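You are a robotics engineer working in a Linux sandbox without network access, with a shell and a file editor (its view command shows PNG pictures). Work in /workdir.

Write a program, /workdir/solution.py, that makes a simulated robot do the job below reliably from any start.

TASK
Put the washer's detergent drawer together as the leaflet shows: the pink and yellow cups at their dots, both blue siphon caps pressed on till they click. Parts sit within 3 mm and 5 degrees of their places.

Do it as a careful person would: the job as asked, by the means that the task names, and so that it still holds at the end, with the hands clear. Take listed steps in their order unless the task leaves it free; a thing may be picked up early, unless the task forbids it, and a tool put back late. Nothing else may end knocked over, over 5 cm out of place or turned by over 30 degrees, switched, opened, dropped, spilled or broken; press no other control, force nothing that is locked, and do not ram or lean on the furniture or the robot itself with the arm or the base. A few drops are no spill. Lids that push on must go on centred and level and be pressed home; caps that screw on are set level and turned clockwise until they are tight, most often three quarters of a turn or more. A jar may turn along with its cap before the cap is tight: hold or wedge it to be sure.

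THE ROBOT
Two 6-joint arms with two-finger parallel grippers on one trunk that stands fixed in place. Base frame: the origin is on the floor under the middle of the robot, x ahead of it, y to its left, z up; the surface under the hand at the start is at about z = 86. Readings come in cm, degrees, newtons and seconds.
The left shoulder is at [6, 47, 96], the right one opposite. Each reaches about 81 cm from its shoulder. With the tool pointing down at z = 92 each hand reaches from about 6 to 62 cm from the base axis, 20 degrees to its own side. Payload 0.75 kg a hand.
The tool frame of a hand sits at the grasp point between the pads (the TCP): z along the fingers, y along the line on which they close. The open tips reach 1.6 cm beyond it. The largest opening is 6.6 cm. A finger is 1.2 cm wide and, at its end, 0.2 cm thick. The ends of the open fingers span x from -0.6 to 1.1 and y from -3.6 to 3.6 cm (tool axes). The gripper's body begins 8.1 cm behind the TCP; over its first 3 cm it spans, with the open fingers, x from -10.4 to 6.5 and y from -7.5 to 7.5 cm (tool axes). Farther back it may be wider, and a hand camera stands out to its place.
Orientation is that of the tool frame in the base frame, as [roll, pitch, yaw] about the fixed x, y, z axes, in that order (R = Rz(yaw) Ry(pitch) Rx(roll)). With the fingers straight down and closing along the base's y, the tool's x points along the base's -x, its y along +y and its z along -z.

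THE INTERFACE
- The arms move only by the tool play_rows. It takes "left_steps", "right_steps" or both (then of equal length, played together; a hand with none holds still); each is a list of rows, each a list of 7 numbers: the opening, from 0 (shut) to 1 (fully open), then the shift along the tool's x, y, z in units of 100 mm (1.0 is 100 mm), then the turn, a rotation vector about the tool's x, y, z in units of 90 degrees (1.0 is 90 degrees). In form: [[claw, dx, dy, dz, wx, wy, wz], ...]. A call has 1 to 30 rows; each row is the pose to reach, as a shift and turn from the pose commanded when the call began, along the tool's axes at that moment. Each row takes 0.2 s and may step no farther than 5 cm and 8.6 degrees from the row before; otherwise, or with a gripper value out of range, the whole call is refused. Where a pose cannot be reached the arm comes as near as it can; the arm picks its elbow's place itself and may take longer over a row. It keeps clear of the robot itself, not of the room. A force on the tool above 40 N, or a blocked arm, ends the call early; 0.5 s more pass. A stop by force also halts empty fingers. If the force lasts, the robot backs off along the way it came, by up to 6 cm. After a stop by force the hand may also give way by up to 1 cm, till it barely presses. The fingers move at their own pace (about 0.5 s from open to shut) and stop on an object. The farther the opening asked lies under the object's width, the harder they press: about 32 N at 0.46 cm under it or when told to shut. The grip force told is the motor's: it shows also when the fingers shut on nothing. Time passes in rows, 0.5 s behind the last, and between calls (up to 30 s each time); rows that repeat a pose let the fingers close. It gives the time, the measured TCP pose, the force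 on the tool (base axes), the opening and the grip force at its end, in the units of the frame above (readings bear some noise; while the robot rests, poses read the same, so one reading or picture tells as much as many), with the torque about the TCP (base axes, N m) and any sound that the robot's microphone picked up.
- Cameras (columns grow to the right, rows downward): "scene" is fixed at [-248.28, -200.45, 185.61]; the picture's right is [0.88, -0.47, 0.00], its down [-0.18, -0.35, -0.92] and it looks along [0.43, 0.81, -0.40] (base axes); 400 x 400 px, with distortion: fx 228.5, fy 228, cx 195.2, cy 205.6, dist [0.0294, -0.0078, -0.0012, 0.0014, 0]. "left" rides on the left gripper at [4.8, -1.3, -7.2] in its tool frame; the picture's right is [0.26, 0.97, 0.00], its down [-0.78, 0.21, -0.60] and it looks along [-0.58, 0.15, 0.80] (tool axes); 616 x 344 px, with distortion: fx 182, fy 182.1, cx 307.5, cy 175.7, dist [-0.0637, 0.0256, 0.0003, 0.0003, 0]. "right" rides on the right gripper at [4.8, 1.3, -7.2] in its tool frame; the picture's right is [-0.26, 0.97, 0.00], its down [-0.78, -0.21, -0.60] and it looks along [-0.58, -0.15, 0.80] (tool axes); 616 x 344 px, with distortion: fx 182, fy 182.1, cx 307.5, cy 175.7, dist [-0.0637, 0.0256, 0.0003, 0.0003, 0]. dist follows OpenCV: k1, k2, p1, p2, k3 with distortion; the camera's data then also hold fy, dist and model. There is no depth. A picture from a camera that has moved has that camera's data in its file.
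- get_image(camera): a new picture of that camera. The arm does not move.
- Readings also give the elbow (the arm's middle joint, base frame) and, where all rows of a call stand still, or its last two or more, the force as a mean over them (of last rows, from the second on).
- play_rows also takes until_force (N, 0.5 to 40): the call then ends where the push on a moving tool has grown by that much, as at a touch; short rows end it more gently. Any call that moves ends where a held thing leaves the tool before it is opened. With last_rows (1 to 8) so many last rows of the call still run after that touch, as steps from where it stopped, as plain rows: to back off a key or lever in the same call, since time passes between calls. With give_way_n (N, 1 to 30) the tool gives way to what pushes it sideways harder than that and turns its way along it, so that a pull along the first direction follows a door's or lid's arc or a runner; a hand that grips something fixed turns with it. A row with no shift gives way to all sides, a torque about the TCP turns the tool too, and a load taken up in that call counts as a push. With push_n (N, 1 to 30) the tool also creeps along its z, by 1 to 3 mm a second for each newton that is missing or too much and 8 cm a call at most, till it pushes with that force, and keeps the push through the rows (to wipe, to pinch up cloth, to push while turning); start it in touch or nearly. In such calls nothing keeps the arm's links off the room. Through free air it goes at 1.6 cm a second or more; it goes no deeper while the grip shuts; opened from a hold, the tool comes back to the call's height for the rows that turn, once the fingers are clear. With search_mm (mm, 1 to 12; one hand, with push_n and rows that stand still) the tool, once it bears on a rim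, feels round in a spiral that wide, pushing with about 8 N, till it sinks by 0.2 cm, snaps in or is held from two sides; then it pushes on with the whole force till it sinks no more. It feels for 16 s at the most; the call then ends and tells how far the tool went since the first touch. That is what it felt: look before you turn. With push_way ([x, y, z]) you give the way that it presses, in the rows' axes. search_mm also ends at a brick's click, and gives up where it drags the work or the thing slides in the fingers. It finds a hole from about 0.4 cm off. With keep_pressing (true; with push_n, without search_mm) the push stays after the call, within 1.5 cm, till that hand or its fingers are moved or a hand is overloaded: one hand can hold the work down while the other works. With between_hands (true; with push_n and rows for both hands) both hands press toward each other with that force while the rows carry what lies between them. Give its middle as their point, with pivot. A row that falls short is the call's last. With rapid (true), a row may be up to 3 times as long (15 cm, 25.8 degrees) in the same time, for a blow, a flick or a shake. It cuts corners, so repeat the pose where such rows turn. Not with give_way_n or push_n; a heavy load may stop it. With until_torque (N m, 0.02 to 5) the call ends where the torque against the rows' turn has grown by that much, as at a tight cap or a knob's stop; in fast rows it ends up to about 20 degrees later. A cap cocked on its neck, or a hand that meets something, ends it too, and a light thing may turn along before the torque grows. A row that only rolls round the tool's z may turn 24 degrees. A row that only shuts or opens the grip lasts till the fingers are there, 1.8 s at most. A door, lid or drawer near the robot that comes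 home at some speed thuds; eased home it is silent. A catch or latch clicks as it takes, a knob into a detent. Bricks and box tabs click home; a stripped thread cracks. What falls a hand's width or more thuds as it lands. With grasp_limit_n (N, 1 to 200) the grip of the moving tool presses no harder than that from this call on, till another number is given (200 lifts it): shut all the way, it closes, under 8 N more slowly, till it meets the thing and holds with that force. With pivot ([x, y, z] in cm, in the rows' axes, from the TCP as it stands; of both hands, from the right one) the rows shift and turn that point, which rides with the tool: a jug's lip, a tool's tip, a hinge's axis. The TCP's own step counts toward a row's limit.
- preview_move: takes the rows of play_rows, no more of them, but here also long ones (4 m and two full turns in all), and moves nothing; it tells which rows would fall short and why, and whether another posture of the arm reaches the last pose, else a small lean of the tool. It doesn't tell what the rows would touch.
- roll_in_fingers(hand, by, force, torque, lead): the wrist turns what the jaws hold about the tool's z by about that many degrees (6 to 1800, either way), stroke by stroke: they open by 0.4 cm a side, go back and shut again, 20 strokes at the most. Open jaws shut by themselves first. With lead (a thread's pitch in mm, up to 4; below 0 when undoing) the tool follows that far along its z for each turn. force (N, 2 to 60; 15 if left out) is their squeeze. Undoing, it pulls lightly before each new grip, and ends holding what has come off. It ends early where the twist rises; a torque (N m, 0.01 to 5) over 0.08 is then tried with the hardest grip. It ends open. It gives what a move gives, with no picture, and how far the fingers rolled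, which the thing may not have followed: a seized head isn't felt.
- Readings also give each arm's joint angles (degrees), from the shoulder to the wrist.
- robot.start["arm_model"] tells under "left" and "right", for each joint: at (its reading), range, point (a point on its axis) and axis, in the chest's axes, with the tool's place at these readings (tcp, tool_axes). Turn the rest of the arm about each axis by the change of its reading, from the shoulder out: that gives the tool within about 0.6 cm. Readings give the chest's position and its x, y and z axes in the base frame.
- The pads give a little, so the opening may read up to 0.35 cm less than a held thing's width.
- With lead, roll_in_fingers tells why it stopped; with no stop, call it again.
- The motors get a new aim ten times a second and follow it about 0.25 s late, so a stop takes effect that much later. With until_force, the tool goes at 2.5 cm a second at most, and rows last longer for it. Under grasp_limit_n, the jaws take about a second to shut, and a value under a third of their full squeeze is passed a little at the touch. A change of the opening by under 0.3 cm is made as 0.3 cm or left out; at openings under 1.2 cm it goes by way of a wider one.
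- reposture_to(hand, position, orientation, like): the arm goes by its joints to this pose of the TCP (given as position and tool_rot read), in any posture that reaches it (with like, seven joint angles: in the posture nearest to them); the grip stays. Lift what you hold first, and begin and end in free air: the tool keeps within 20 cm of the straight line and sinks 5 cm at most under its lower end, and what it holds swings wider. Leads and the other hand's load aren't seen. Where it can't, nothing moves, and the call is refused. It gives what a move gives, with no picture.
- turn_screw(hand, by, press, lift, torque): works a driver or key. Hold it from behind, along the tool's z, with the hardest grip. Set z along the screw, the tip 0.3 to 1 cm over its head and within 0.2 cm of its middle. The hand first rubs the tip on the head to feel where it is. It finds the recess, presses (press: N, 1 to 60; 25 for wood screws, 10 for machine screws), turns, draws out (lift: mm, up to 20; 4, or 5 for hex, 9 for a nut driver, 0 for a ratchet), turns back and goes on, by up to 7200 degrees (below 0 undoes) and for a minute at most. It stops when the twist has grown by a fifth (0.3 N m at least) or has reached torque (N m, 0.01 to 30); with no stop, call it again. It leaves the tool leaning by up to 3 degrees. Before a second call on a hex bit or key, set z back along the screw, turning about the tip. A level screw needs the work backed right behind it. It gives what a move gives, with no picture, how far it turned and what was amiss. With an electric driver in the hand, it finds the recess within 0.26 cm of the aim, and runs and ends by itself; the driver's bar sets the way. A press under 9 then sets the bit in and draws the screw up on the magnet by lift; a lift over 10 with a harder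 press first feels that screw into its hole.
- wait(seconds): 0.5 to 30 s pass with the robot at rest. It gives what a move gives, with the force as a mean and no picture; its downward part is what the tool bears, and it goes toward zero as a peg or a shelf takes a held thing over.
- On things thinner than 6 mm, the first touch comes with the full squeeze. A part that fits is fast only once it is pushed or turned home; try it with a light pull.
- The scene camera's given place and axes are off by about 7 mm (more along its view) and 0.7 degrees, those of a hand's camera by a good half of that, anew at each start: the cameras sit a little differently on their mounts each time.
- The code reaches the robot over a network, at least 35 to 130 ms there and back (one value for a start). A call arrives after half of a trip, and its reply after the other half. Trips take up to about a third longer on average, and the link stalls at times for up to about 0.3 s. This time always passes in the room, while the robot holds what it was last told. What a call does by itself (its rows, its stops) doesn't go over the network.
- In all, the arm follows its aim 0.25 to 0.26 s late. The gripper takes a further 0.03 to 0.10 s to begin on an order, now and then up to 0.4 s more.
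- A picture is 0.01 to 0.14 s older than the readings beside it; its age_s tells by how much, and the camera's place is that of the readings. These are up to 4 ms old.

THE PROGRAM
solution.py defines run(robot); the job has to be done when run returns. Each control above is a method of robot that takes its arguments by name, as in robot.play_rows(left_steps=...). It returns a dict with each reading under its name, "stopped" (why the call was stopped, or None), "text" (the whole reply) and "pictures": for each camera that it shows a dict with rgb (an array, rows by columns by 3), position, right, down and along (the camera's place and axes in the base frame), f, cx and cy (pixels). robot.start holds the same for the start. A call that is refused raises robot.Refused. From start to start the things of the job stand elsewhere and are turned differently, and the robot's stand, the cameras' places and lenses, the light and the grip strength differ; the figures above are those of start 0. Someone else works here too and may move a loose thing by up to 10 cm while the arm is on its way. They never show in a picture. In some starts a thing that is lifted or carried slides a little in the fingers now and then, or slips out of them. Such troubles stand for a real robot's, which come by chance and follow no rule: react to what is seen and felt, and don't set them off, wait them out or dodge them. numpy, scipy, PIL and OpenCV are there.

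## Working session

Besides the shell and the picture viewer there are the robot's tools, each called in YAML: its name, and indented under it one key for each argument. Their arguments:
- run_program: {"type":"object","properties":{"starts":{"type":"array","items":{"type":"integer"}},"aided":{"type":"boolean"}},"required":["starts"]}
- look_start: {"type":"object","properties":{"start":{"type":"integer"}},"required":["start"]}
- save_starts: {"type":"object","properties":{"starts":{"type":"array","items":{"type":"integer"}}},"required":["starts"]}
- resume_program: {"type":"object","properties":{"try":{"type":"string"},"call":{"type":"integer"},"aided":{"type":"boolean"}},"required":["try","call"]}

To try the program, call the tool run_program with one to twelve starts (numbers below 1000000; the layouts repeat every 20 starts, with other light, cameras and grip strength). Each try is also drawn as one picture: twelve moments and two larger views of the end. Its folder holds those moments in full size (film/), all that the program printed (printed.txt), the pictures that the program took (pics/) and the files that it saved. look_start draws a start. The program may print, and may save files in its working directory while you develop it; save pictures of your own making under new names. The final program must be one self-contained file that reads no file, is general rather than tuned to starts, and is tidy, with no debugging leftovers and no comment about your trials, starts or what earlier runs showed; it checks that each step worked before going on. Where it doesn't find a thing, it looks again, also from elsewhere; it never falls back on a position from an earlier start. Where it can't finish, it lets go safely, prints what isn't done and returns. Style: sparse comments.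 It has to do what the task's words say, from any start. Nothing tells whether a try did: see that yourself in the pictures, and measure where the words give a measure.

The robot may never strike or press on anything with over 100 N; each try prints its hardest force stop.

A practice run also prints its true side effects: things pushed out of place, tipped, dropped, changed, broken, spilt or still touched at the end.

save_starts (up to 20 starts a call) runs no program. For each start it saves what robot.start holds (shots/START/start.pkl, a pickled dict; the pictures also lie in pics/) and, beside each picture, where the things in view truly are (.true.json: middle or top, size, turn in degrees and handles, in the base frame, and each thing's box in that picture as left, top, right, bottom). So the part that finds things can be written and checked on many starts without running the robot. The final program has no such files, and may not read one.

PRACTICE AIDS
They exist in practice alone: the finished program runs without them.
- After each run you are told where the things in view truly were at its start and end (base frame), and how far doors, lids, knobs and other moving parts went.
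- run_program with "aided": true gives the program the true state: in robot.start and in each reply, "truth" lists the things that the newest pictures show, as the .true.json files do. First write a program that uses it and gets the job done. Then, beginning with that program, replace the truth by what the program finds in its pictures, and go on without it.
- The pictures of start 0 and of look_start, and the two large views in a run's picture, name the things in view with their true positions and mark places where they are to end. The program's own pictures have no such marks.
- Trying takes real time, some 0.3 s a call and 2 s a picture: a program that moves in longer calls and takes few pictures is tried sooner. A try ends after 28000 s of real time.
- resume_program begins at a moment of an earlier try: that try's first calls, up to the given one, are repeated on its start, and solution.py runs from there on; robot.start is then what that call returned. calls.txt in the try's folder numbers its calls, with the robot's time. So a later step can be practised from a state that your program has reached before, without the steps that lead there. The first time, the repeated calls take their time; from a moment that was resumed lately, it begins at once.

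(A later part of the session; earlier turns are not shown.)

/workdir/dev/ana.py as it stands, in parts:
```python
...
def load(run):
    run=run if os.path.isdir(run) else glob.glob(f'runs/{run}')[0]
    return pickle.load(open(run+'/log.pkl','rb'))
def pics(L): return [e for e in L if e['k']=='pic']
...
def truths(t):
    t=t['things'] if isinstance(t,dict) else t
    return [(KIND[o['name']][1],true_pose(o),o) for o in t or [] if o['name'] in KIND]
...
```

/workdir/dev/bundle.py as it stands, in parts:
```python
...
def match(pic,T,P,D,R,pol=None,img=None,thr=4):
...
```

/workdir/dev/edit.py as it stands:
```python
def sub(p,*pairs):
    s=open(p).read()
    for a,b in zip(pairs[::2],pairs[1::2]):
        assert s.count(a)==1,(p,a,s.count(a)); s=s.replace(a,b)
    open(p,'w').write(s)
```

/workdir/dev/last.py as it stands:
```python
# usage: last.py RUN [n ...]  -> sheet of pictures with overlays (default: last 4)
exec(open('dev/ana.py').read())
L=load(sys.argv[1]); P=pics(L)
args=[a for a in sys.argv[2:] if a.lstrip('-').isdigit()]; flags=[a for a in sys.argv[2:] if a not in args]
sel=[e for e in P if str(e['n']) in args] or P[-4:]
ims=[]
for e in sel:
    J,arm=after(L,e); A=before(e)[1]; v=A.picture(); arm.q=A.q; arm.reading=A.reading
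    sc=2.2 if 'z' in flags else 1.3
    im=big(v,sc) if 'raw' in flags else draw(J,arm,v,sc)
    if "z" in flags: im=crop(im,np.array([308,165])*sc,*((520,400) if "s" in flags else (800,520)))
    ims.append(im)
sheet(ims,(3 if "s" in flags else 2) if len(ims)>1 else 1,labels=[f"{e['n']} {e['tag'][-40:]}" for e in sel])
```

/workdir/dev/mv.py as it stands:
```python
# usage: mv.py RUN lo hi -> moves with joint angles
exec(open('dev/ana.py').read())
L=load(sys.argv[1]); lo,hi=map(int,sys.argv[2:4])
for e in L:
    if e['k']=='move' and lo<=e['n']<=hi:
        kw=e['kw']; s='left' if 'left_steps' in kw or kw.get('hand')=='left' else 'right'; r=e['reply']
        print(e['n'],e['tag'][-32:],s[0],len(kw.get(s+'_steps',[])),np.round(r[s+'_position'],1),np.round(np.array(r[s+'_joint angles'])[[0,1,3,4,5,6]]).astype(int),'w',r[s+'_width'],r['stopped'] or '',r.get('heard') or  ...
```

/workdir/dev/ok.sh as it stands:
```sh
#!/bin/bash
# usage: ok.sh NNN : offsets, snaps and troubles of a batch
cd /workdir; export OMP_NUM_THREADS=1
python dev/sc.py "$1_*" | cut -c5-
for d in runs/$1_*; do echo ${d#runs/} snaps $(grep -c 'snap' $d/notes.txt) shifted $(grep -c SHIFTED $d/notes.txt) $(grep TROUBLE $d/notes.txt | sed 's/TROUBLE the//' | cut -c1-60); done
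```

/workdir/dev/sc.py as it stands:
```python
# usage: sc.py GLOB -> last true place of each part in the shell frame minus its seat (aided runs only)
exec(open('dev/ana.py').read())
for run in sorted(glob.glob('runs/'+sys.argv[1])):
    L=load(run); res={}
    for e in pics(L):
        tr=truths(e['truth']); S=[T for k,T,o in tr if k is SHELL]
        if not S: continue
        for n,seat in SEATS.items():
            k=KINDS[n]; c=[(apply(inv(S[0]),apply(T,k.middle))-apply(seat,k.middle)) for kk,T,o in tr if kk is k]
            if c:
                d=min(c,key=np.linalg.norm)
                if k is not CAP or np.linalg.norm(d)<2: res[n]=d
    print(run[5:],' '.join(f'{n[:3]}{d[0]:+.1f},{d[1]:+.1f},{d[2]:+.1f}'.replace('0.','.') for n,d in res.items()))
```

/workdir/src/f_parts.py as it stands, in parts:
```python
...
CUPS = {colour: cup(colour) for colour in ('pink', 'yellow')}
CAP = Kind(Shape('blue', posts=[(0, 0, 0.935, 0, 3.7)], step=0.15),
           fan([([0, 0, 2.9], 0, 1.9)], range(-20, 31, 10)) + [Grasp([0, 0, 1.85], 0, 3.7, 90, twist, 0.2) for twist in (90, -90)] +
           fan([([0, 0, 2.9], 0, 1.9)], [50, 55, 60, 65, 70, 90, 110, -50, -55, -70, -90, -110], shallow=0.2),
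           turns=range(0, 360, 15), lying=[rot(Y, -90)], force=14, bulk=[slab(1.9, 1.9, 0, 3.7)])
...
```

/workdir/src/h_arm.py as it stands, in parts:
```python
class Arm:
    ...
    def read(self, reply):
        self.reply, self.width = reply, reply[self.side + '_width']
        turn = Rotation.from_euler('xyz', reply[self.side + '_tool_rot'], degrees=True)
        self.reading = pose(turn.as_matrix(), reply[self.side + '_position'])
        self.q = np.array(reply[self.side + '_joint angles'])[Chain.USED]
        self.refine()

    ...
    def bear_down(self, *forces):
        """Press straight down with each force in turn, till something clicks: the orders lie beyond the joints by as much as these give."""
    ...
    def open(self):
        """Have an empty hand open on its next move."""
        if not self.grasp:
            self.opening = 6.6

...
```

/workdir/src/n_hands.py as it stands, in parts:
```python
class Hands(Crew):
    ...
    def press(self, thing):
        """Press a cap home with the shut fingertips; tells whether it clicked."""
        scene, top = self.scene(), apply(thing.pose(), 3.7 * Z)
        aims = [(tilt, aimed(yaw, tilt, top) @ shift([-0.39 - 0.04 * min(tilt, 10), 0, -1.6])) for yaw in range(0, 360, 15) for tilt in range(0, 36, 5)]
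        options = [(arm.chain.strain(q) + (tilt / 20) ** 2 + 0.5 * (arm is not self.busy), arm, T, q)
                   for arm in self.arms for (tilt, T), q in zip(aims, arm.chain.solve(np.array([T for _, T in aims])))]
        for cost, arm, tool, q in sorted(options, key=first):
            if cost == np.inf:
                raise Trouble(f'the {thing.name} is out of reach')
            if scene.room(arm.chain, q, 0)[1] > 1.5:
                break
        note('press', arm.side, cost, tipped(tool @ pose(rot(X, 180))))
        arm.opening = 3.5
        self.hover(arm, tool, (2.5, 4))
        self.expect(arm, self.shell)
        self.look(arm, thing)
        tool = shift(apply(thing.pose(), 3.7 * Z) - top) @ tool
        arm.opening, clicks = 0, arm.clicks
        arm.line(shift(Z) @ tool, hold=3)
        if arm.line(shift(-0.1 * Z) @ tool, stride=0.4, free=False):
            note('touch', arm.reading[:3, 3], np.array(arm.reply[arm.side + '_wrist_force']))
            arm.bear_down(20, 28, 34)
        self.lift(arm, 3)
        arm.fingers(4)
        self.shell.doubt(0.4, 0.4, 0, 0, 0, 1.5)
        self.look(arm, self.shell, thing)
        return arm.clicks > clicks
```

```bash
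cd /workdir && dev/ok.sh 027 | cut -c1-330
```

```text
start59 pin+.1,+.0,+.1 yel-.0,+.1,+.1 cov-.0,-.0,+.0 gat-.1,+.1,+.1 str+.1,+.1,+.1 pan-.0,-.0,+.0 cap+.1,+.0,-.2 cap-.0,+.1,-.2
start60 pin+.1,-.1,+.1 yel+.1,-.1,+.1 cov+.0,-.0,+.0 gat-.1,+.0,+.1 str+.1,-.1,+.1 pan-.0,-.0,+.0 cap+.1,-.1,-.2 cap+.1,-.1,-.2
start61 pin-.0,-.1,+.1 yel-1.5,-5.3,+2.3 cov+24.0,+1.8,-4.5 gat+22.5,-5.6,+.2 str+16.5,-11.1,+.2 pan+37.9,-1.9,+.0
start62 pin+.0,+.1,+.1 yel+.0,+.1,+.1 cov+.0,+.1,+.0 gat-.1,-.0,+.1 str+.1,+.2,+.1 pan-.1,+.0,+.0 cap+.0,+.1,-.2 cap+.0,+.1,-.2
start64 pin-.1,+.1,+.1 yel-.1,-.0,+.1 cov-.0,+.1,+.0 gat-.1,+.0,+.1 str+.0,+.1,+.1 pan-.1,-.1,+.0 cap-.1,+.1,-.1 cap-.1,-.0,-.2
start65 pin-.0,-.1,+.1 yel-.1,-.1,+.1 cov+.0,+.0,+.0 gat-.1,-.1,+.1 str+.0,-.0,+.1 pan-.1,-.2,+.0 cap-.0,-.1,-.2 cap-.1,-.1,-.2
start66 pin+.0,-.1,+.1 yel-.1,+.1,+.1 cov-.1,+.1,+.0 gat-.0,+.1,+.1 str+.1,+.1,+.1 pan-.0,-.1,+.0 cap+.0,-.1,-.2 cap-.1,+.1,-.2
start68 pin-.1,+.0,+.1 yel+.1,+.1,+.1 cov+.0,-.1,+.0 gat-.1,-.1,+.1 str+.1,+.0,+.1 pan-.0,-.1,+.0 cap-.1,+.0,-.2 cap+.1,+.1,-.2
start69 pin+.1,+.1,+.1 yel+.2,-.0,+.1 cov+.0,+.0,+.0 gat-.1,+.0,+.1 str+.2,-.2,+.1 pan+.0,+.0,+.0 cap+.1,+.1,-.2 cap+.2,-.0,-.2
start70 pin-.0,-.0,+.1 yel-.0,-.1,+.1 cov+.0,-.1,+.0 gat+.0,+.0,+.1 str+.2,-.1,+.1 pan-.1,-.0,+.0 cap-.0,-.0,-.2 cap-.0,-.1,-.2
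start71 pin-.1,-.1,+.1 yel+.0,+.0,+.1 cov+.1,+.1,+.0 gat-.0,-.1,+.1 str+.1,+.1,+.1 pan+.0,-.1,+.0 cap-.1,-.1,-.2 cap+.0,+.0,-.2
start72 pin-.1,-.1,+.1 yel-.1,+.0,+.1 cov-.0,+.0,+.0 gat+.0,+.0,+.1 str+.0,+.1,+.1 pan-.1,-.1,+.0 cap-.1,-.1,-.2 cap-.1,+.0,-.2
027_start59 snaps 2 shifted 0 [195] cap 2 does not go in
027_start60 snaps 2 shifted 0
027_start61 snaps 0 shifted 0 [58] yellow slipped out [80] yellow cannot be found [80] TROUBLE no way to handle the yellow [80] TROUBLE no way to handle the yellow [80] TROUBLE no way to handle the yellow [80] TROUBLE no way to handle the yellow [80] TROUBLE no way to handle the yellow [83] TROUBLE no way to handle the yellow [8
027_start62 snaps 2 shifted 0 [159] cap 1 does not go in [187] cap 1 does not go in [536] grip on the panel missed
027_start64 snaps 1 shifted 0
027_start65 snaps 2 shifted 0 [36] shell is not where it was [70] yellow slipped out [343] strainer does not go in
027_start66 snaps 2 shifted 0 [203] cap 2 slipped out
027_start68 snaps 2 shifted 0 [79] cap 1 is not where it was
027_start69 snaps 2 shifted 0 [141] cap 1 does not go in [273] cover is not where it was
027_start70 snaps 2 shifted 0 [332] strainer slipped out
027_start71 snaps 2 shifted 0 [241] cap 2 does not go in
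027_start72 snaps 2 shifted 0
```

```bash
cd /workdir && export OMP_NUM_THREADS=1; awk '/MARK above cap 1/{f=1} /MARK above cap 2/{f=0} f' runs/027_start64/notes.txt | grep -v " J \| look " | cut -c1-170 | head -60; sed -n '/def bear_down/,/^$/p' src/h_arm.py
```

```text
[138] MARK above cap 1
[140] GO cap 1 [ 2.28 -1.    1.  ] miss [-0.2  -0.06 -0.15] [ 0.03 -0.16  0.19] F 0.80
[142] GO cap 1 [ 2.28 -1.    1.  ] miss [-0.11  0.03  0.19] [-0.05  0.19  0.  ] F -1.20
[144] GO cap 1 [1. 0. 0.] miss [0.06 0.12 0.01] [1.13 0.2  0.05] F 0.40
[146] GO cap 1 [0 0 0] miss [0.04 0.09 0.09] [ 1.14  0.53 -0.  ] F 0.10
[148] MARK next cap 1
[149] ANCHOR 233.23 50.83 -1.20
[150] SITS cap 1 0.78 [-0.01  0.16  0.04  2.63  0.4  -0.01] 0.73
[150] press left 0.10 5.00
[152] ANCHOR 248.99 60.80 4.40
[155] touch [59.23 37.8  93.18] [-3.4 -0.7  9.3]
[156] pressed 20 [59.23 37.92 93.07] [-6.  -0.2 20.3] 0
[157] pressed 28 [59.08 37.99 92.89] [-8.  -0.4 25.3] 0
[158] pressed 34 [59.01 37.97 92.78] [-9.3  0.6 29.6] 0
[162] MARK next cap 1
[163] ANCHOR 270.98 63.55 4.40
[164] SITS cap 1 0.73 [-0.05  0.02  0.03  0.3   0.45 -0.  ] 0.73
[164] press left 0.10 5.00
[166] ANCHOR 243.38 36.23 4.40
[169] touch [59.24 37.75 93.08] [-4.1 -0.9  8.5]
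[170] pressed 20 [59.01 37.88 92.75] [-8.3 -0.3 16.6] 0
[171] pressed 28 [59.06 37.89 92.67] [-9.2 -0.5 26.3] 0
[172] pressed 34 [59.04 37.9  92.65] [-9.3 -1.5 29.3] 0
[176] MARK next cap 1
[177] ANCHOR 267.43 67.02 4.40
[178] SITS cap 1 0.76 [-0.05  0.03  0.03  0.5   0.68  0.03] 0.74
[178] press left 0.10 5.00
[180] ANCHOR 256.36 49.67 4.40
[183] touch [59.21 37.86 92.99] [-2.4 -0.2  7.1]
[184] pressed 20 [59.05 37.93 92.8 ] [-6.9  0.6 18. ] 0
[185] pressed 28 [59.01 37.95 92.69] [-7.4  0.8 22.3] 0
[186] pressed 34 [58.95 37.98 92.6 ] [-8.3  0.1 27.7] 0
[190] MARK next cap 1
[191] ANCHOR 264.50 64.20 4.40
[192] SITS cap 1 0.78 [-0.04  0.07  0.04  0.89  0.58  0.02] 0.76
[192] MARK next cap 2
[192] PLAN cap 2 cap 2 0.48 left 10 1.90 None
[198] grip miss [-0.02 -0.21 -0.22 -0.16  0.28 -1.64]
[200] grip miss [ 0.01 -0.21  0.03 -0.05  0.19 -0.3 ]
[202] grip miss [-0.01 -0.14  0.06 -0.27  0.02 -0.77]
[203] width 1.80 1.90 12.00
[207] ANCHOR 224.20 95.74 1.20
[208] RECAL yellow
    def bear_down(self, *forces):
        """Press straight down with each force in turn, till something clicks: the orders lie beyond the joints by as much as these give."""
        start, clicks = self.command, self.clicks
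        levers = np.degrees([(self.chain.fk(self.q + d) - self.chain.fk(self.q))[2, 3] for d in np.eye(6)]) / 100
        for force in forces:
            goal = start - self.GIVE * levers * force
            if not self.send([*np.linspace(self.command, goal, 8)[1:], goal, goal]):
                return
            note('pressed', force, self.reading[:3, 3], np.array(self.reply[self.side + '_wrist_force']), self.clicks - clicks)
            if self.clicks > clicks:
                break
        self.send(np.linspace(self.command, start, 5)[1:])
```

```bash
cd /workdir && export OMP_NUM_THREADS=1; python - <<'E'
import re,glob,numpy as np
for f in sorted(glob.glob('runs/02[057]_*/notes.txt')):
    out=[];cur=None
    for l in open(f):
        if '] press ' in l: cur=[l.split()[2][0]+l.split()[4][:2]]; out.append(cur)
        m=re.match(r'\[\d+\] pressed (\d+) \[(.*?)\] \[(.*?)\] (\d)',l)
        if m: F=np.array(m[3].split(),float); cur[1:]=[f"{m[1]}:{F[2]:.0f},{np.hypot(*F[:2]):.0f}{'*' if m[4]=='1' else '-'}"]
    print(f[5:-10].replace('start',''),' | '.join(' '.join(c) for c in out))
E
python - <<'E'
exec(open('dev/ana.py').read())
L=load('027_start64')
for e in pics(L):
    if 146<=e['n']<=260:
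        c=[o for k,T,o in truths(e['truth']) if k is CAP and o['centre'][2]>88.5]; u=[o for k,T,o in truths(e['truth']) if k is CUPS['pink']]
        if c and e['n'] in (149,150,160,161,163,175,189,192,207,230,240,250): print(e['n'],[(o['centre'],o.get('tilt')) for o in c+u])
print(c[0])
E
```

```text
020_40 l0. 20:20,1* | l0. 20:19,0*
020_41 l0. 20:20,1* | l0. 20:18,2*
020_42 l10 34:23,0* | l20 20:18,4*
020_43 l0. 20:22,1* | l0. 20:20,2*
020_44 l5. 20:19,4* | l0. 28:24,3*
020_45 l0. 20:14,1* | l0. 20:18,1*
020_46 l10 28:27,1* | l20 20:21,1*
020_47 l15 20:19,3* | l0. 20:20,0*
020_48 l0. 20:19,0* | l10 20:16,1*
020_49 l0. 20:16,1* | l10 20:18,1*
020_50 l0. 20:20,2* | l5. 20:18,1*
020_52 l0. 20:19,1* | l10 20:19,2*
025_53 l0. 20:18,1* | l10 34:23,2*
025_54 l0. 20:16,1* | l5. 20:20,2*
025_55 l0. 28:23,1* | l0. 20:16,3*
025_56 l0. 28:24,1* | l0. 20:17,2*
025_57 l0. 28:24,1* | l10 20:18,1*
025_58 l0. 20:18,2* | l10 28:24,1*
025_63 l0. 20:21,1* | l0. 20:19,1*
025_67 l15 20:20,2* | l0. 20:18,2*
027_59 l10 28:22,0* | l20 20:18,2*
027_60 l0. 20:16,3* | l0. 28:24,2*
027_61 
027_62 l10 20:12,4* | l20 20:20,1*
027_64 l5. 34:30,9- | l5. 34:29,9- | l5. 34:28,8- | l0. 34:20,2- | l0. 28:22,2*
027_65 l0. 28:25,1* | l0. 20:19,1*
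027_66 l5. 20:18,1* | l15 20:16,1*
027_68 l0. 20:18,1* | l10 20:19,0*
027_69 l0. 20:21,1* | l10 28:23,1*
027_70 l0. 20:20,1* | l5. 28:17,1*
027_71 l0. 28:26,1* | l0. 20:17,1*
027_72 l0. 20:17,1* | l10 20:14,1*
149 [([58.7, 37.7, 89.1], 0), ([58.8, 37.7, 88.1], 0)]
150 [([58.7, 37.7, 89.1], 0), ([58.8, 37.7, 88.1], 0)]
163 [([58.7, 37.7, 89.1], 0), ([58.8, 37.7, 88.1], 0)]
192 [([58.8, 37.7, 89.1], 0), ([58.8, 37.7, 88.1], 0)]
207 [([58.8, 37.7, 89.1], 0), ([56.0, 31.5, 95.4], 0), ([58.8, 37.7, 88.1], 0)]
230 [([58.8, 37.7, 89.1], 0), ([55.7, 31.5, 89.1], 0), ([58.8, 37.7, 88.1], 0)]
{'name': 'siphon cap', 'centre': [50.9, 2.3, 89.1], 'size': [1.9, 1.9, 3.7], 'yaw': -118.0, 'tilt': 0, 'foot_top_z': [87.2, 90.9]}
```

```bash
cd /workdir && cat src/h_arm.py | sed -n 1,175p
```

```text
class Arm:
    """One arm: where it truly is, and moves that allow for the sag and friction of its joints."""
    PLAY = np.array([0.12, 0.2, 0.25, 0.5, 0.3, 0.3])
    GIVE = np.array([0.18, 0.18, 0.165, 0.36, 0.36, 0])  # degrees per N m

    def __init__(self, robot, side, belief):
        start = robot.start
        self.robot, self.side, self.belief = robot, side, belief
        self.chain = Chain(start['arm_model'][side], start['chest position'])
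        self.offsets = belief.slot(spread(*[1.6] * 6))
        self.play = belief.slot(spread(*self.PLAY))
        self.mount = belief.slot(spread(0.3, 0.3, 0.5, 0.3, 0.3, 0.3))
        self.read(start)
        self.lens = inv(self.reading) @ self.camera_of(start['pictures'][side])
        self.opening, self.lag, self.travelled = min(self.width, 6.6), np.zeros((2, 6)), 0
        self.command, self.grasp, self.clicks, self.wood = None, None, 0, []
        self.calibrate(View(start['pictures'][side]))

    def calibrate(self, view):
        """Find how the camera sits on its mount from the outline of the fingers."""
        def model():
            return inv(self.eye())
        found = fit(view, Fingers(self.width), *self.belief.expect(model, self.mount))
        if found and found[3] > 0.3:
            self.belief.absorb(model, self.mount, *found[:3])

    @staticmethod
    def camera_of(picture):
        u, _, v = np.linalg.svd(np.array([picture['right'], picture['down'], picture['along']]).T)
        return pose(u @ v, picture['position'])

    def read(self, reply):
        self.reply, self.width = reply, reply[self.side + '_width']
        turn = Rotation.from_euler('xyz', reply[self.side + '_tool_rot'], degrees=True)
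        self.reading = pose(turn.as_matrix(), reply[self.side + '_position'])
        self.q = np.array(reply[self.side + '_joint angles'])[Chain.USED]
        self.refine()

    def refine(self):
        exact = self.chain.ik(self.reading)
        if exact is not None and np.abs(exact - self.q).max() < 8:
            self.q = exact

    def bias(self):
        return self.belief.x[self.offsets] + self.belief.x[self.play]

    def angles(self):
        return self.q + self.bias()

    def pose(self):
        return self.chain.fk(self.angles())

    def slots(self):
        return np.r_[self.offsets, self.play]

    def eye(self):
        return self.lens @ exp6(self.belief.x[self.mount])

    def camera(self):
        return self.pose() @ self.eye()

    def softness(self, q):
        """Sag and friction of each joint in degrees."""
        elbow, wrist, _ = self.chain.joints(q)
        inner, outer = [np.hypot(*(p - self.chain.shoulder)[:2]) for p in (elbow, wrist)]
        return np.array([0, 0.0235 * outer, 0.02 * (outer - inner), 0, 0, 0]), np.array([0.25, 0.0135 * outer, 0.35, 0.16, 0.18, 0.25])

    def anchor(self):
        """Give the arm an absolute order, so that its commanded pose is known again."""
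        for rise in (0.3, 1.5, 4):
            T = shift(rise * Z) @ self.reading
            q = self.chain.ik(T)
            try:
                if q is not None:
                    self.read(self.robot.reposture_to(
                        hand=self.side, position=T[:3, 3].tolist(), like=self.reply[self.side + '_joint angles'],
                        orientation=Rotation.from_matrix(T[:3, :3]).as_euler('xyz', degrees=True).tolist()))
                    self.command = q
                    return
            except self.robot.Refused:
                pass
        self.command = self.q - self.softness(self.q)[0]

    def send(self, commands, **options):
        """Play commanded joint angles, in rows and calls of lawful size; tells whether they ran to the end."""
        steps = [self.command]
        for q in commands:
            d = log6(inv(self.chain.fk(steps[-1])) @ self.chain.fk(q))
            steps += list(np.linspace(steps[-1], q, int(max(np.linalg.norm(d[:3]) / 4, np.linalg.norm(d[3:]) / 6.5)) + 2)[1:])
        for k in range(1, len(steps), 24):
            origin, before, self.command = inv(self.chain.fk(steps[k - 1])), self.q, None
            rows = [[self.opening / 6.6, *(log6(origin @ self.chain.fk(q)) / [10, 10, 10, 90, 90, 90]).tolist()] for q in steps[k:k + 24]]
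            try:
                self.read(self.robot.play_rows(**{self.side + '_steps': rows}, **options))
            except self.robot.Refused:
                note('REFUSED')
                return False
            self.clicks += 'snap' in str(self.reply.get('heard'))
            self.travelled += np.abs(self.q - before).sum()
            if self.reply['stopped']:
                return False
        self.command = steps[-1]
        return True

    def follow(self, path, stride=3.2, hold=0, free=True, **options):
        """Go through the true joint angles in path, by at most stride (cm) a row."""
        if self.command is None:
            self.anchor()
        here, commands = self.q, []
        sag, friction = self.softness(here)
        way = np.clip((self.command - here + sag + self.lag.mean(0)) / np.maximum(friction - (self.lag[1] - self.lag[0]) / 2, 0.05), -1, 1)
        for goal in np.array(path) - self.bias():
            probes = [self.chain.fk(here + (goal - here) * f) for f in np.linspace(0, 1, 7)]
            steps = np.array([log6(inv(a) @ b) for a, b in zip(probes, probes[1:])])
            rows = 6 * max(np.linalg.norm(steps[:, :3], axis=1).max() / stride, np.linalg.norm(steps[:, 3:], axis=1).max() / min(5.5, 4 * stride))
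            rows = max(1, int(np.ceil(rows)))
            for k in range(1, rows + 1):
                q = here + (goal - here) * k / rows
                sag, friction = self.softness(q)
                way = np.clip(way + (goal - here) / rows / 0.06, -1, 1)
                commands.append(q - sag + friction * way - (self.lag[0] * (1 - way) + self.lag[1] * (1 + way)) / 2)
            here, last = goal, goal - here
        if not self.send(commands + commands[-1:] * hold, **options):
            return False
        miss = self.q - here
        note('J', self.side, stride, free, np.r_[miss, way, last, self.lag.ravel(), here].round(3).tolist())
        if free:
            side = (way > 0).astype(int), np.arange(6)
            learnt = (0.3 if stride > 1 else 0.6) * np.clip(miss, -0.5, 0.5) * (np.abs(way) == 1)
            self.lag[side] = np.clip(self.lag[side] + learnt, -0.8, 0.8)
        if np.abs(miss).max() > 4:
            self.command = None
        return True

    def line(self, *poses, stride=1.0, hold=1, **options):
        """Move the tool in straight lines through true poses."""
        path, here = [], self.pose()
        for T in poses:
            d = log6(inv(here) @ T)
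            n = max(1, int(np.ceil(max(np.linalg.norm(d[:3]) / stride, np.linalg.norm(d[3:]) / 4) * 1.1)))
            path += [self.chain.ik(between(here, T, k / n)) for k in range(1, n + 1)]
            here = T
        if any(q is None for q in path) or np.abs(np.diff([self.angles(), *path], axis=0)).max() > 60:
            raise Trouble('a pose is out of reach')
        return self.follow(path, stride, hold, **options)

    def bear_down(self, *forces):
        """Press straight down with each force in turn, till something clicks: the orders lie beyond the joints by as much as these give."""
        start, clicks = self.command, self.clicks
        levers = np.degrees([(self.chain.fk(self.q + d) - self.chain.fk(self.q))[2, 3] for d in np.eye(6)]) / 100
        for force in forces:
            goal = start - self.GIVE * levers * force
            if not self.send([*np.linspace(self.command, goal, 8)[1:], goal, goal]):
                return
            note('pressed', force, self.reading[:3, 3], np.array(self.reply[self.side + '_wrist_force']), self.clicks - clicks)
            if self.clicks > clicks:
                break
        self.send(np.linspace(self.command, start, 5)[1:])

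    def fingers(self, opening, **options):
        if self.command is None:
            self.anchor()
        self.opening = min(opening, 6.6)
        return self.send([self.command] * 2, **options)

    def open(self):
        """Have an empty hand open on its next move."""
        if not self.grasp:
            self.opening = 6.6

    def empty(self):
        return self.width < self.grasp.width - min(0.6, 0.7 * self.grasp.width) or 'left the tool' in str(self.reply['stopped'])
```

```bash
cd /workdir && export OMP_NUM_THREADS=1; grep "PLAN" runs/027_start64/notes.txt | cut -c1-100; grep -A12 "\] press " runs/027_start64/notes.txt | grep "press\|touch\|look" | tail -22 | cut -c1-170; python dev/last.py 027_start64 153 161 z s; python dev/mv.py 027_start64 151 160 | cut -c1-250
```

```text
[22] PLAN pink pink 1.55 left 20 4.60 None
[51] PLAN yellow shell 0.07 left 0 0.30 [54.28 35.21]
[63] PLAN yellow yellow 0.48 left 5 4.60 None
[93] PLAN cap 1 cap 1 0.01 left 90 1.90 [38.55 10.73]
[109] PLAN cap 1 cap 1 3.73 left -50 1.90 [37.83 13.51]
[126] PLAN cap 1 cap 1 0.19 left 10 1.90 None
[192] PLAN cap 2 cap 2 0.48 left 10 1.90 None
[245] PLAN cover shell 0.00 left 0 0.30 [44.58  5.13]
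[257] PLAN cover shell 0.00 left 0 0.30 [38.66 17.26]
[269] PLAN cover shell 0.00 left 0 0.30 [43.62  5.62]
[281] PLAN cover cover 5.13 right 35 3.60 None
[309] PLAN gate shell 0.00 left 0 0.30 [42.87  4.56]
[323] PLAN gate gate 9.60 right 45 1.40 None
[365] PLAN strainer strainer 0.53 right 15 1.40 None
[397] PLAN panel panel 8.01 left 40 1.40 None
[180] look ['press', 'expect'] shell 0.59 [-0.03  0.01 -0.   -0.03  0.03 -0.08]
[181] look ['advance', 'press'] cap 1 0.69 [ 0.06  0.1   0.1   0.65  0.37 -0.03]
[183] touch [59.21 37.86 92.99] [-2.4 -0.2  7.1]
[184] pressed 20 [59.05 37.93 92.8 ] [-6.9  0.6 18. ] 0
[185] pressed 28 [59.01 37.95 92.69] [-7.4  0.8 22.3] 0
[186] pressed 34 [58.95 37.98 92.6 ] [-8.3  0.1 27.7] 0
[190] look ['advance', 'press'] shell 0.58 [-0.02 -0.01  0.   -0.02  0.09 -0.06] cap 1 0.72 [-0.02  0.04  0.02  0.3   0.3  -0.06]
[218] press left 0.02 0.00
[220] look ['press', 'expect'] shell 0.68 [ 0.05  0.06 -0.03  0.12 -0.08 -0.04]
[221] look ['advance', 'press'] cap 2 0.79 [ 0.03  0.03  0.01  0.15  0.49 -0.09]
[223] touch [55.85 31.96 92.64] [ 3.7 -1.5  0.6]
[224] pressed 20 [55.81 32.   92.59] [ 2.6 -2.  12.4] 0
[225] pressed 28 [55.69 31.98 92.58] [-0.3 -1.1 16.6] 0
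[226] pressed 34 [55.68 31.99 92.56] [ 0.2 -2.1 19.6] 0
[230] look ['advance', 'press'] shell 0.66 [ 0.24 -0.02 -0.04  0.05 -0.4  -0.03] cap 2 0.69 [ 0.26 -0.03 -0.02  0.09 -0.24 -0.08]
[232] press left 0.02 0.00
[234] look ['press', 'expect'] shell 0.66 [ 0.22  0.03 -0.04 -0.05 -0.3  -0.02]
[235] look ['advance', 'press'] cap 2 0.76 [ 0.03  0.03  0.1   0.23  0.32 -0.07]
[237] touch [55.75 32.09 92.64] [ 0.4 -0.4  4.2]
[238] pressed 20 [55.77 32.11 92.56] [-2.1 -0.2 18.6] 0
[239] pressed 28 [55.76 32.1  92.46] [-1.7 -0.1 22.3] 1
[243] look ['advance', 'press'] shell 0.69 [ 0.22  0.01 -0.01 -0.04 -0.22 -0.02] cap 2 0.74 [ 0.25  0.01 -0.    0.1  -0.18 -0.07]
151 dvance/press/hover/travel/follow l 8 [59.2 37.7 95.1] [ 8 35 58  4 81 -6] w 3.5  
154 nstall/advance/press/line/follow l 5 [59.1 37.9 93.4] [ 8 36 61  4 78 -6] w 0.81  
155 nstall/advance/press/line/follow l 4 [59.2 37.8 93.2] [ 8 36 62  4 77 -6] w 0.0  
156 /install/advance/press/bear_down l 9 [59.2 37.9 93.1] [ 8 35 62  4 76 -6] w 0.0  
157 /install/advance/press/bear_down l 9 [59.1 38.  92.9] [ 8 36 63  3 77 -5] w 0.0  
158 /install/advance/press/bear_down l 9 [59.  38.  92.8] [ 8 36 63  3 77 -5] w 0.0  
159 /install/advance/press/bear_down l 4 [59.  37.8 92.9] [ 8 35 63  4 77 -6] w 0.0  
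160 l/advance/press/lift/line/follow l 5 [59.  37.8 95.8] [ 8 35 58  4 82 -6] w 0.0  
```

View /workdir/dev/v.png

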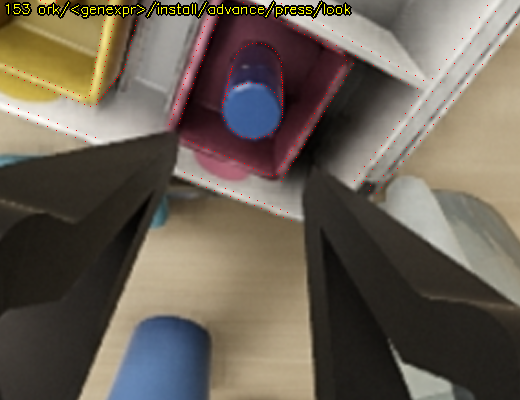

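```bash
cd /workdir && export OMP_NUM_THREADS=1; python - <<'E'
exec(open('dev/edit.py').read())
sub('src/h_arm.py','''    def bear_down(self, *forces):
        """Press straight down with each force in turn, till something clicks: the orders lie beyond the joints by as much as these give."""''','''    def bear_down(self):
        """Press straight down, harder and harder, till something clicks: the orders lie beyond the joints by as much as these give."""''','for force in forces:','for force in (20, 27, 33, 39, 45, 51, 57):','''            if self.clicks > clicks:
                break''','''            if self.clicks > clicks or np.linalg.norm(self.reply[self.side + '_wrist_force']) > 34.5:
                break''')
sub('src/n_hands.py','arm.bear_down(20, 28, 34)','arm.bear_down()')
E
awk '/MARK next yellow/{f=1} f' runs/027_start61/notes.txt | grep -v " J " | cut -c1-170 | head -34; python dev/mv.py 027_start61 52 62 | cut -c1-150; python dev/last.py 027_start61 57 61 63 66
```

```text
[48] MARK next yellow
[48] PLAN yellow yellow 0.43 left 0 4.60 None
[50] look ['take', 'expect'] yellow 0.72 [-0.39 -0.27 -0.   -0.65  0.56 -0.06]
[52] look ['take', 'expect'] yellow 0.69 [-0.01 -0.    0.08  0.11 -0.17  0.09]
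[54] look ['move', 'take'] yellow 0.66 [-0.    0.01  0.04  0.22 -0.14  0.01]
[54] grip miss [ 0.03  0.06  0.12  0.24 -0.31 -0.16]
[55] width 4.53 4.60 12.60
[57] look ['place', 'move'] yellow 0.65 [ 0.02 -0.02  0.04  0.53 -0.23 -0.11]
[58] REPLY stopped in row 9 (left hand): the held thing left the tool; the commanded pose is now the measured one []
[58] TROUBLE the yellow slipped out
[61] MARK next yellow
[63] OPTIONS yellow [0.27 5.57] [0 0] [0 0] [0 0]
[63] LOCATE yellow 0 0.00
[65] OPTIONS yellow [ 0.39 29.49] [0 0] [0 0] [0 0]
[65] LOCATE yellow 1 0.39
[67] OPTIONS yellow [ 0.16 -3.38] [0 0] [0 0] [0 0]
[67] LOCATE yellow 2 0.34
[69] OPTIONS yellow [0.26 8.44] [0 0] [0 0] [0 0]
[69] LOCATE yellow 3 0.29
[71] OPTIONS yellow [ 0.27 12.4 ] [0 0] [0 0] [0 0]
[71] LOCATE yellow 4 0.24
[73] OPTIONS yellow [ 0.3  12.66] [0 0] [0 0] [0 0]
[73] LOCATE yellow 5 0.19
[76] OPTIONS yellow [ 0.3  11.13] [0 0] [0 0] [0 0]
[76] LOCATE yellow 6 0.14
[78] OPTIONS yellow [0.37 9.92] [0 0] [0 0] [0 0]
[78] LOCATE yellow 7 0.09
[80] OPTIONS yellow [ 0.03 -9.16] [0 0] [0 0] [0 0]
[80] LOCATE yellow 8 0.09
[80] TROUBLE the yellow cannot be found
[80] MARK next yellow
[80] TROUBLE no way to handle the yellow
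[80] MARK next yellow
[80] TROUBLE no way to handle the yellow
53 ance/place/move/take/line/follow l 5 [28.9 27.9 89.4] [ 39  -3 127   1  54  45] w 6.6  
55 /advance/place/move/take/fingers l 2 [28.9 28.  89.3] [ 39  -3 127   1  54  46] w 4.53  
56 ance/place/move/lift/line/follow l 5 [28.8 28.  92.3] [ 40  -6 124   1  60  46] w 4.53  
58 fit_in/carry/hover/travel/follow l 10 [45.4 21.  96.3] [33 22 78  1 78 30] w 2.53 stopped in row 9 (left hand): the held thing left the tool; the c
59 >/install/recover/fingers/anchor l 0 [45.3 21.1 96.1] [33 23 78  1 78 30] w 0.0  
60 genexpr>/install/recover/fingers l 2 [45.3 21.1 96. ] [33 23 78  1 78 30] w 3.49  
61 install/recover/lift/line/follow l 5 [45.3 21.1 98.7] [33 22 74  1 83 30] w 3.49  
62 cate/views/inspect/travel/follow l 3 [ 45.2  22.2 101.8] [32 20 71  1 88 33] w 6.6  
```

View /workdir/dev/v.png

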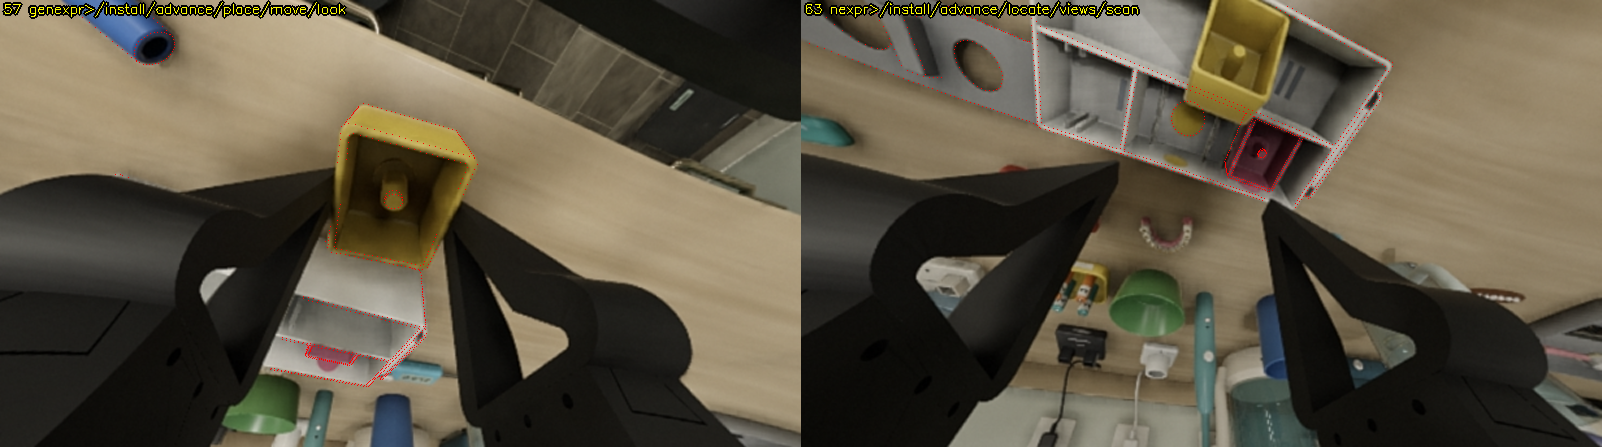

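```bash
cd /workdir && export OMP_NUM_THREADS=1; cat > dev/s1.py <<'E'
import re
exec(open('dev/ana.py').read())
for f in sorted(glob.glob('runs/*/notes.txt')):
    if f[5:8] in('021','022','023','024') or f[5:8]<sys.argv[1]: continue
    T=[l for l in open(f) if 'slipped out' in l]
    if not T: continue
    L=load(f[:-10]); M={e['n']:e for e in L if e['k']=='move'}
    for l in T:
        n=int(re.match(r'\[(\d+)',l)[1]); k=max(m for m in M if m<=n); e=M[k]; side=[s for s in('left','right') if s+'_steps' in e['kw']]
        g=max(m for m in M if m<=n and 'grasp_limit_n' in M[m]['kw'])
        s=[s for s in('left','right') if s+'_steps' in M[g]['kw']][0]; p=np.array(e['reply'][s+'_position']); p0=np.array(M[g]['reply'][s+'_position'])
        print(f[5:-10],n,l.split('TROUBLE the ')[1].split()[0],'/'.join(e['tag'].split('/')[-4:-1]),'dt %.1f'%(e['reply']['time_s']-M[g]['reply']['time_s']),(p-p0).round(1),str(e['reply']['stopped'])[11:17],M[g]['reply'][s+'_grip_force'],e['reply'].get('heard'))
E
python dev/s1.py 010; cat src/m_plan.py
```

```text
017_start33 610 panel carry/hover/travel dt 3.6 [-0.3 -0.2  6.7]  25.6 None
017_start33 750 shell slide/steer/line dt 4.4 [-0.5 12.3 -0.7]  25.8 None
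017_start33 772 shell slide/steer/line dt 2.9 [-1.   5.6 -0.3]  5.1 None
017_start33 796 shell slide/steer/line dt 2.8 [-2.4 -5.  -1.1]  2.5 None
019_start36 61 yellow carry/hover/travel dt 5.1 [15.1  2.3  7.3]  11.0 None
019_start38 31 pink carry/hover/travel dt 4.0 [ 6.5 -5.2  7.1] row 6  14.4 None
020_start43 343 panel move/lift/line dt 1.6 [-0.1 -0.1  3. ] row 5  26.7 None
020_start46 256 cover move/lift/line dt 1.7 [ 0.  -0.1  3. ] row 5  20.0 None
020_start52 102 cap move/lift/line dt 1.8 [ 0.  -0.   3.2] row 5  11.4 None
025_start57 160 cap carry/hover/travel dt 3.6 [ 6.1 -2.2  8.2] row 5  11.2 None
025_start58 32 pink carry/hover/travel dt 6.1 [ 6.8 -5.1  8.6] row 11 12.6 thud
025_start58 46 pink carry/hover/travel dt 4.2 [ 1.  -0.5 10.4] row 5  12.1 None
027_start61 58 yellow carry/hover/travel dt 4.1 [16.5 -6.9  7. ] row 9  12.6 None
027_start65 70 yellow move/lift/line dt 1.4 [ 0.1 -0.1  3.1] row 5  12.1 None
027_start66 203 cap carry/hover/travel dt 4.2 [5.5 1.8 9.7] row 6  13.2 None
027_start70 332 strainer go/steer/line dt 11.1 [-5.6 14.   6.7] row 5  15.7 None


def blindness(kind):
    """By grasp, what it costs that the camera sees the part only from above, or no longer sees its seat."""
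    tilt = np.array([grasp.tilt for grasp in kind.grasps])
    return np.where(np.abs(tilt) > 45, np.inf, np.maximum(0, -tilt / 13) ** 2 * ENTRIES[kind].rails + np.maximum(0, (tilt - 28) / 10) ** 2)


class Planner:
    """Chooses the next pick and place: a part to its seat, or else a move that makes that easier."""
    EASY, HARD, DETOUR = 6.5, 20, 10

    def __init__(self, arms, loose, seated, seats, field, penalty, held=None):
        """loose holds poses on the bench by name; seated and the open seats are in the shell's frame."""
        self.arms, self.loose, self.seated, self.seats, self.field = arms, loose, seated, seats, field
        self.penalty, self.held, self.memo = penalty, held, {}

    def scene(self, state, *but):
        poses = dict(state)
        if 'shell' not in but:
            poses.update({n: state['shell'] @ T for n, T in self.seated.items()})
        return Scene([(KINDS[n], T) for n, T in poses.items() if n not in but and T is not self.loose.get(self.held)], self.field[1])

    def holds(self, name, T, rise, picking, state, but=()):
        """Holds of a thing at T; checked for room among state, if that is given."""
        if name == self.held and T is self.loose[name]:
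            return Held(self.arms, KINDS[name])
        key = name, T.tobytes(), picking, but
        if state is self.loose and key in self.memo:
            return self.memo[key]
        scene = state and self.scene(state, name, *but)
        if state and name == 'shell':
            scene = scene.plus(*[(KINDS[n], T @ seat) for n, seat in self.seated.items()])
        found = Holds(self.arms, KINDS[name], T, rise, picking, scene)
        if self.held and name == 'shell':
            found.bound[[bool(arm.grasp) for arm in self.arms]] = np.inf
        if state is self.loose:
            self.memo[key] = found
        return found

    def seating(self, name, state, check, mover=None):
        """The way from a part's place to its seat. Unless check is set, room is only checked where mover does not matter."""
        T, seat = state[name], state['shell'] @ self.seats[name]
        if check:
            ends = self.holds(name, T, 3, True, state), self.holds(name, seat, 6, False, state)
        else:
            ends = (self.holds(name, T, 3, True, None if mover == name else self.loose, (mover,)),
                    self.holds(name, seat, 6, False, None if mover == 'shell' else self.loose, (mover,)))
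        return best_way(*ends, extra=self.penalty[name] + blindness(KINDS[name]))

    def handling(self, name):
        """What it costs, in a state, to pick a part up so that it can be stood somewhere."""
        standing = [self.holds(name, T, 3, False, None).bound for T in self.spots(name, KINDS[name].drops, 40)]
        extra = self.penalty[name] + (np.min(standing, 0) if standing else blindness(KINDS[name]))
        return lambda state, check: best_way(self.holds(name, state[name], 3, True, state if check else None), extra=extra).cost

    def later(self, name, state):
        others = [n for n in self.seats if n != name and n in state and tipped(state[n]) < 30]
        return sum(min(self.DETOUR, self.seating(n, state, False, 'shell').cost) for n in others)

    def spots(self, name, rests, count, near=()):
        """Free poses on the bench, anywhere or near given ones; for the shell, those to which it can slide."""
        kind, here, scene = KINDS[name], self.loose[name], self.scene(self.loose, name)
        x0, x1, y0, y1 = self.field
        sliding = kind is SHELL
        close = min(1.0, scene.gaps(apply(here, kind.skin)).min() - 0.1) if sliding else 0
        for _ in range(25 * count * bool(rests)):
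            T = shift([RNG.uniform(x0, x1), RNG.uniform(y0, y1), 0]) @ spin(RNG.uniform(0, 360)) @ rests[RNG.integers(len(rests))]
            if near:
                T = near[RNG.integers(len(near))]
                T = shift(T[:3, 3] + RNG.normal(0, 2, 3) * [1, 1, 0]) @ spin(RNG.normal(0, 12)) @ pose(T[:3, :3])
            P = apply(T, kind.skin)
            if P[:, 0].min() < x0 + (3.5 if kind is CAP else -1.2 if kind in (SHELL, COVER) else 1.5) or P[:, 0].max() > x1 or sliding and angle(T[:3, 0], here[:3, 0]) > 140:
                continue
            if scene.gaps(P).min() > (1.5 if sliding else 2.5) and (not sliding or all(
                    scene.gaps(apply(between(here, T, f), kind.skin)).min() > close for f in np.linspace(0.05, 0.95, 14))):
                yield T
                count -= 1
                if not count:
                    return

    def gliding(self, T):
        """By arm and grasp: infinity unless the joints can follow the shell's slide to T without a jump."""
        tools = sweep(self.loose['shell'], T)[:, None] @ np.array([grasp.tool for grasp in SHELL.grasps])
        paths = [(arm.chain, arm.chain.solve(tools)) for arm in self.arms]
        return np.array([np.where((np.abs(np.diff(q, axis=0)) < 50).all((0, 2)), chain.strain(q).max(0) / 4, np.inf) for chain, q in paths])

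    def glides(self, T, way):
        scene, chain = self.scene(self.loose, 'shell'), way.arm.chain
        return all(min(scene.room(chain, q, 1)) > 0.3 for q in chain.solve(sweep(self.loose['shell'], T) @ way.grasp.tool)[1:])

    def detour(self, mover, rests, after, fee):
        """The best spot for mover, by the cost of taking it there and of what comes after: (total, mover, way, spot)."""
        here, kind = self.loose[mover], KINDS[mover]
        pick = self.holds(mover, here, 3, True, self.loose)

        def total(T, check):
            extra = self.penalty[mover] * (mover != self.held) + (self.gliding(T) if kind is SHELL else 0)
            way = best_way(pick, self.holds(mover, T, 3, False, self.loose if check else None), extra=extra)
            if way.cost == np.inf or check and kind is SHELL and not self.glides(T, way):
                return np.inf,
            far = np.linalg.norm((T - here)[:3, 3]) / 40
            return fee + 0.6 * way.cost + far + after({**self.loose, mover: kind.settled(T)}, check), mover, way, T

        best = np.inf,
        for attempt in range(4 * (best_way(pick).cost < np.inf)):
            spots = self.spots(mover, rests, 60, best[3:]) if best[0] < np.inf else self.spots(mover, rests, 300)
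            for bound, T in sorted(((total(T, False)[0], T) for T in spots), key=first)[:60]:
                if bound < best[0] - 0.3:
                    best = min(best, total(T, True), key=first)
            if attempt and best[0] < np.inf:
                break
        return best

    def aside(self, name):
        kind = KINDS[name]
        return self.best([self.detour(name, rests, lambda state, check: 0, fee) for rests, fee in ((kind.drops, 0), (kind.rests[1:], 9))], name)

    def choose(self, name, blind=False):
        """The thing to move next, the way, and its spot on the bench (None for the seat). A blind cap is only laid down anew."""
        kind, loose = KINDS[name], self.loose
        if self.held not in (None, name):
            return self.aside(self.held)
        way = Way(np.inf) if blind else self.seating(name, loose, True)
        options = [(way.cost, name, way, None)]
        if way.cost > self.EASY and not blind:
            options.append(self.detour(name, kind.drops, lambda state, check: self.seating(name, state, check, name).cost, 5))
            options.append(self.detour('shell', SHELL.drops, lambda state, check: self.seating(name, state, check, 'shell').cost +
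                                       self.later(name, state), 3 - self.later(name, loose)))
        if min(options, key=first)[0] > self.HARD:
            handling = self.handling(name)
            now = np.inf if blind or self.held else handling(loose, True)
            near = [n for n in loose if n in ('shell', *self.seats) and np.linalg.norm((loose[n] - loose[name])[:3, 3]) < 25]
            for other in [name] if self.held else near:
                lying = tipped(loose[other]) > 30
                option = self.detour(other, KINDS[other].rests[1:] if lying else KINDS[other].drops, handling, 3 * (other != name))
                if option[0] < now - 1:
                    options.append((option[0] + self.HARD - 8, *option[1:]))
        if min(options, key=first)[0] == np.inf and best_way(self.holds(name, loose[name], 3, True, loose)).cost < np.inf:
            options += [self.detour(mover, KINDS[mover].drops, lambda state, check: RNG.uniform(0, 2) + np.linalg.norm(
                (state[name] - state['shell'])[:3, 3]) / 4, 0) for mover in (name, 'shell')]
        return self.best(options, name)

    @staticmethod
    def best(options, name):
        best = min(options, key=first)
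        if best[0] == np.inf:
            raise Trouble(f'no way to handle the {name}')
        return best[1:]
```

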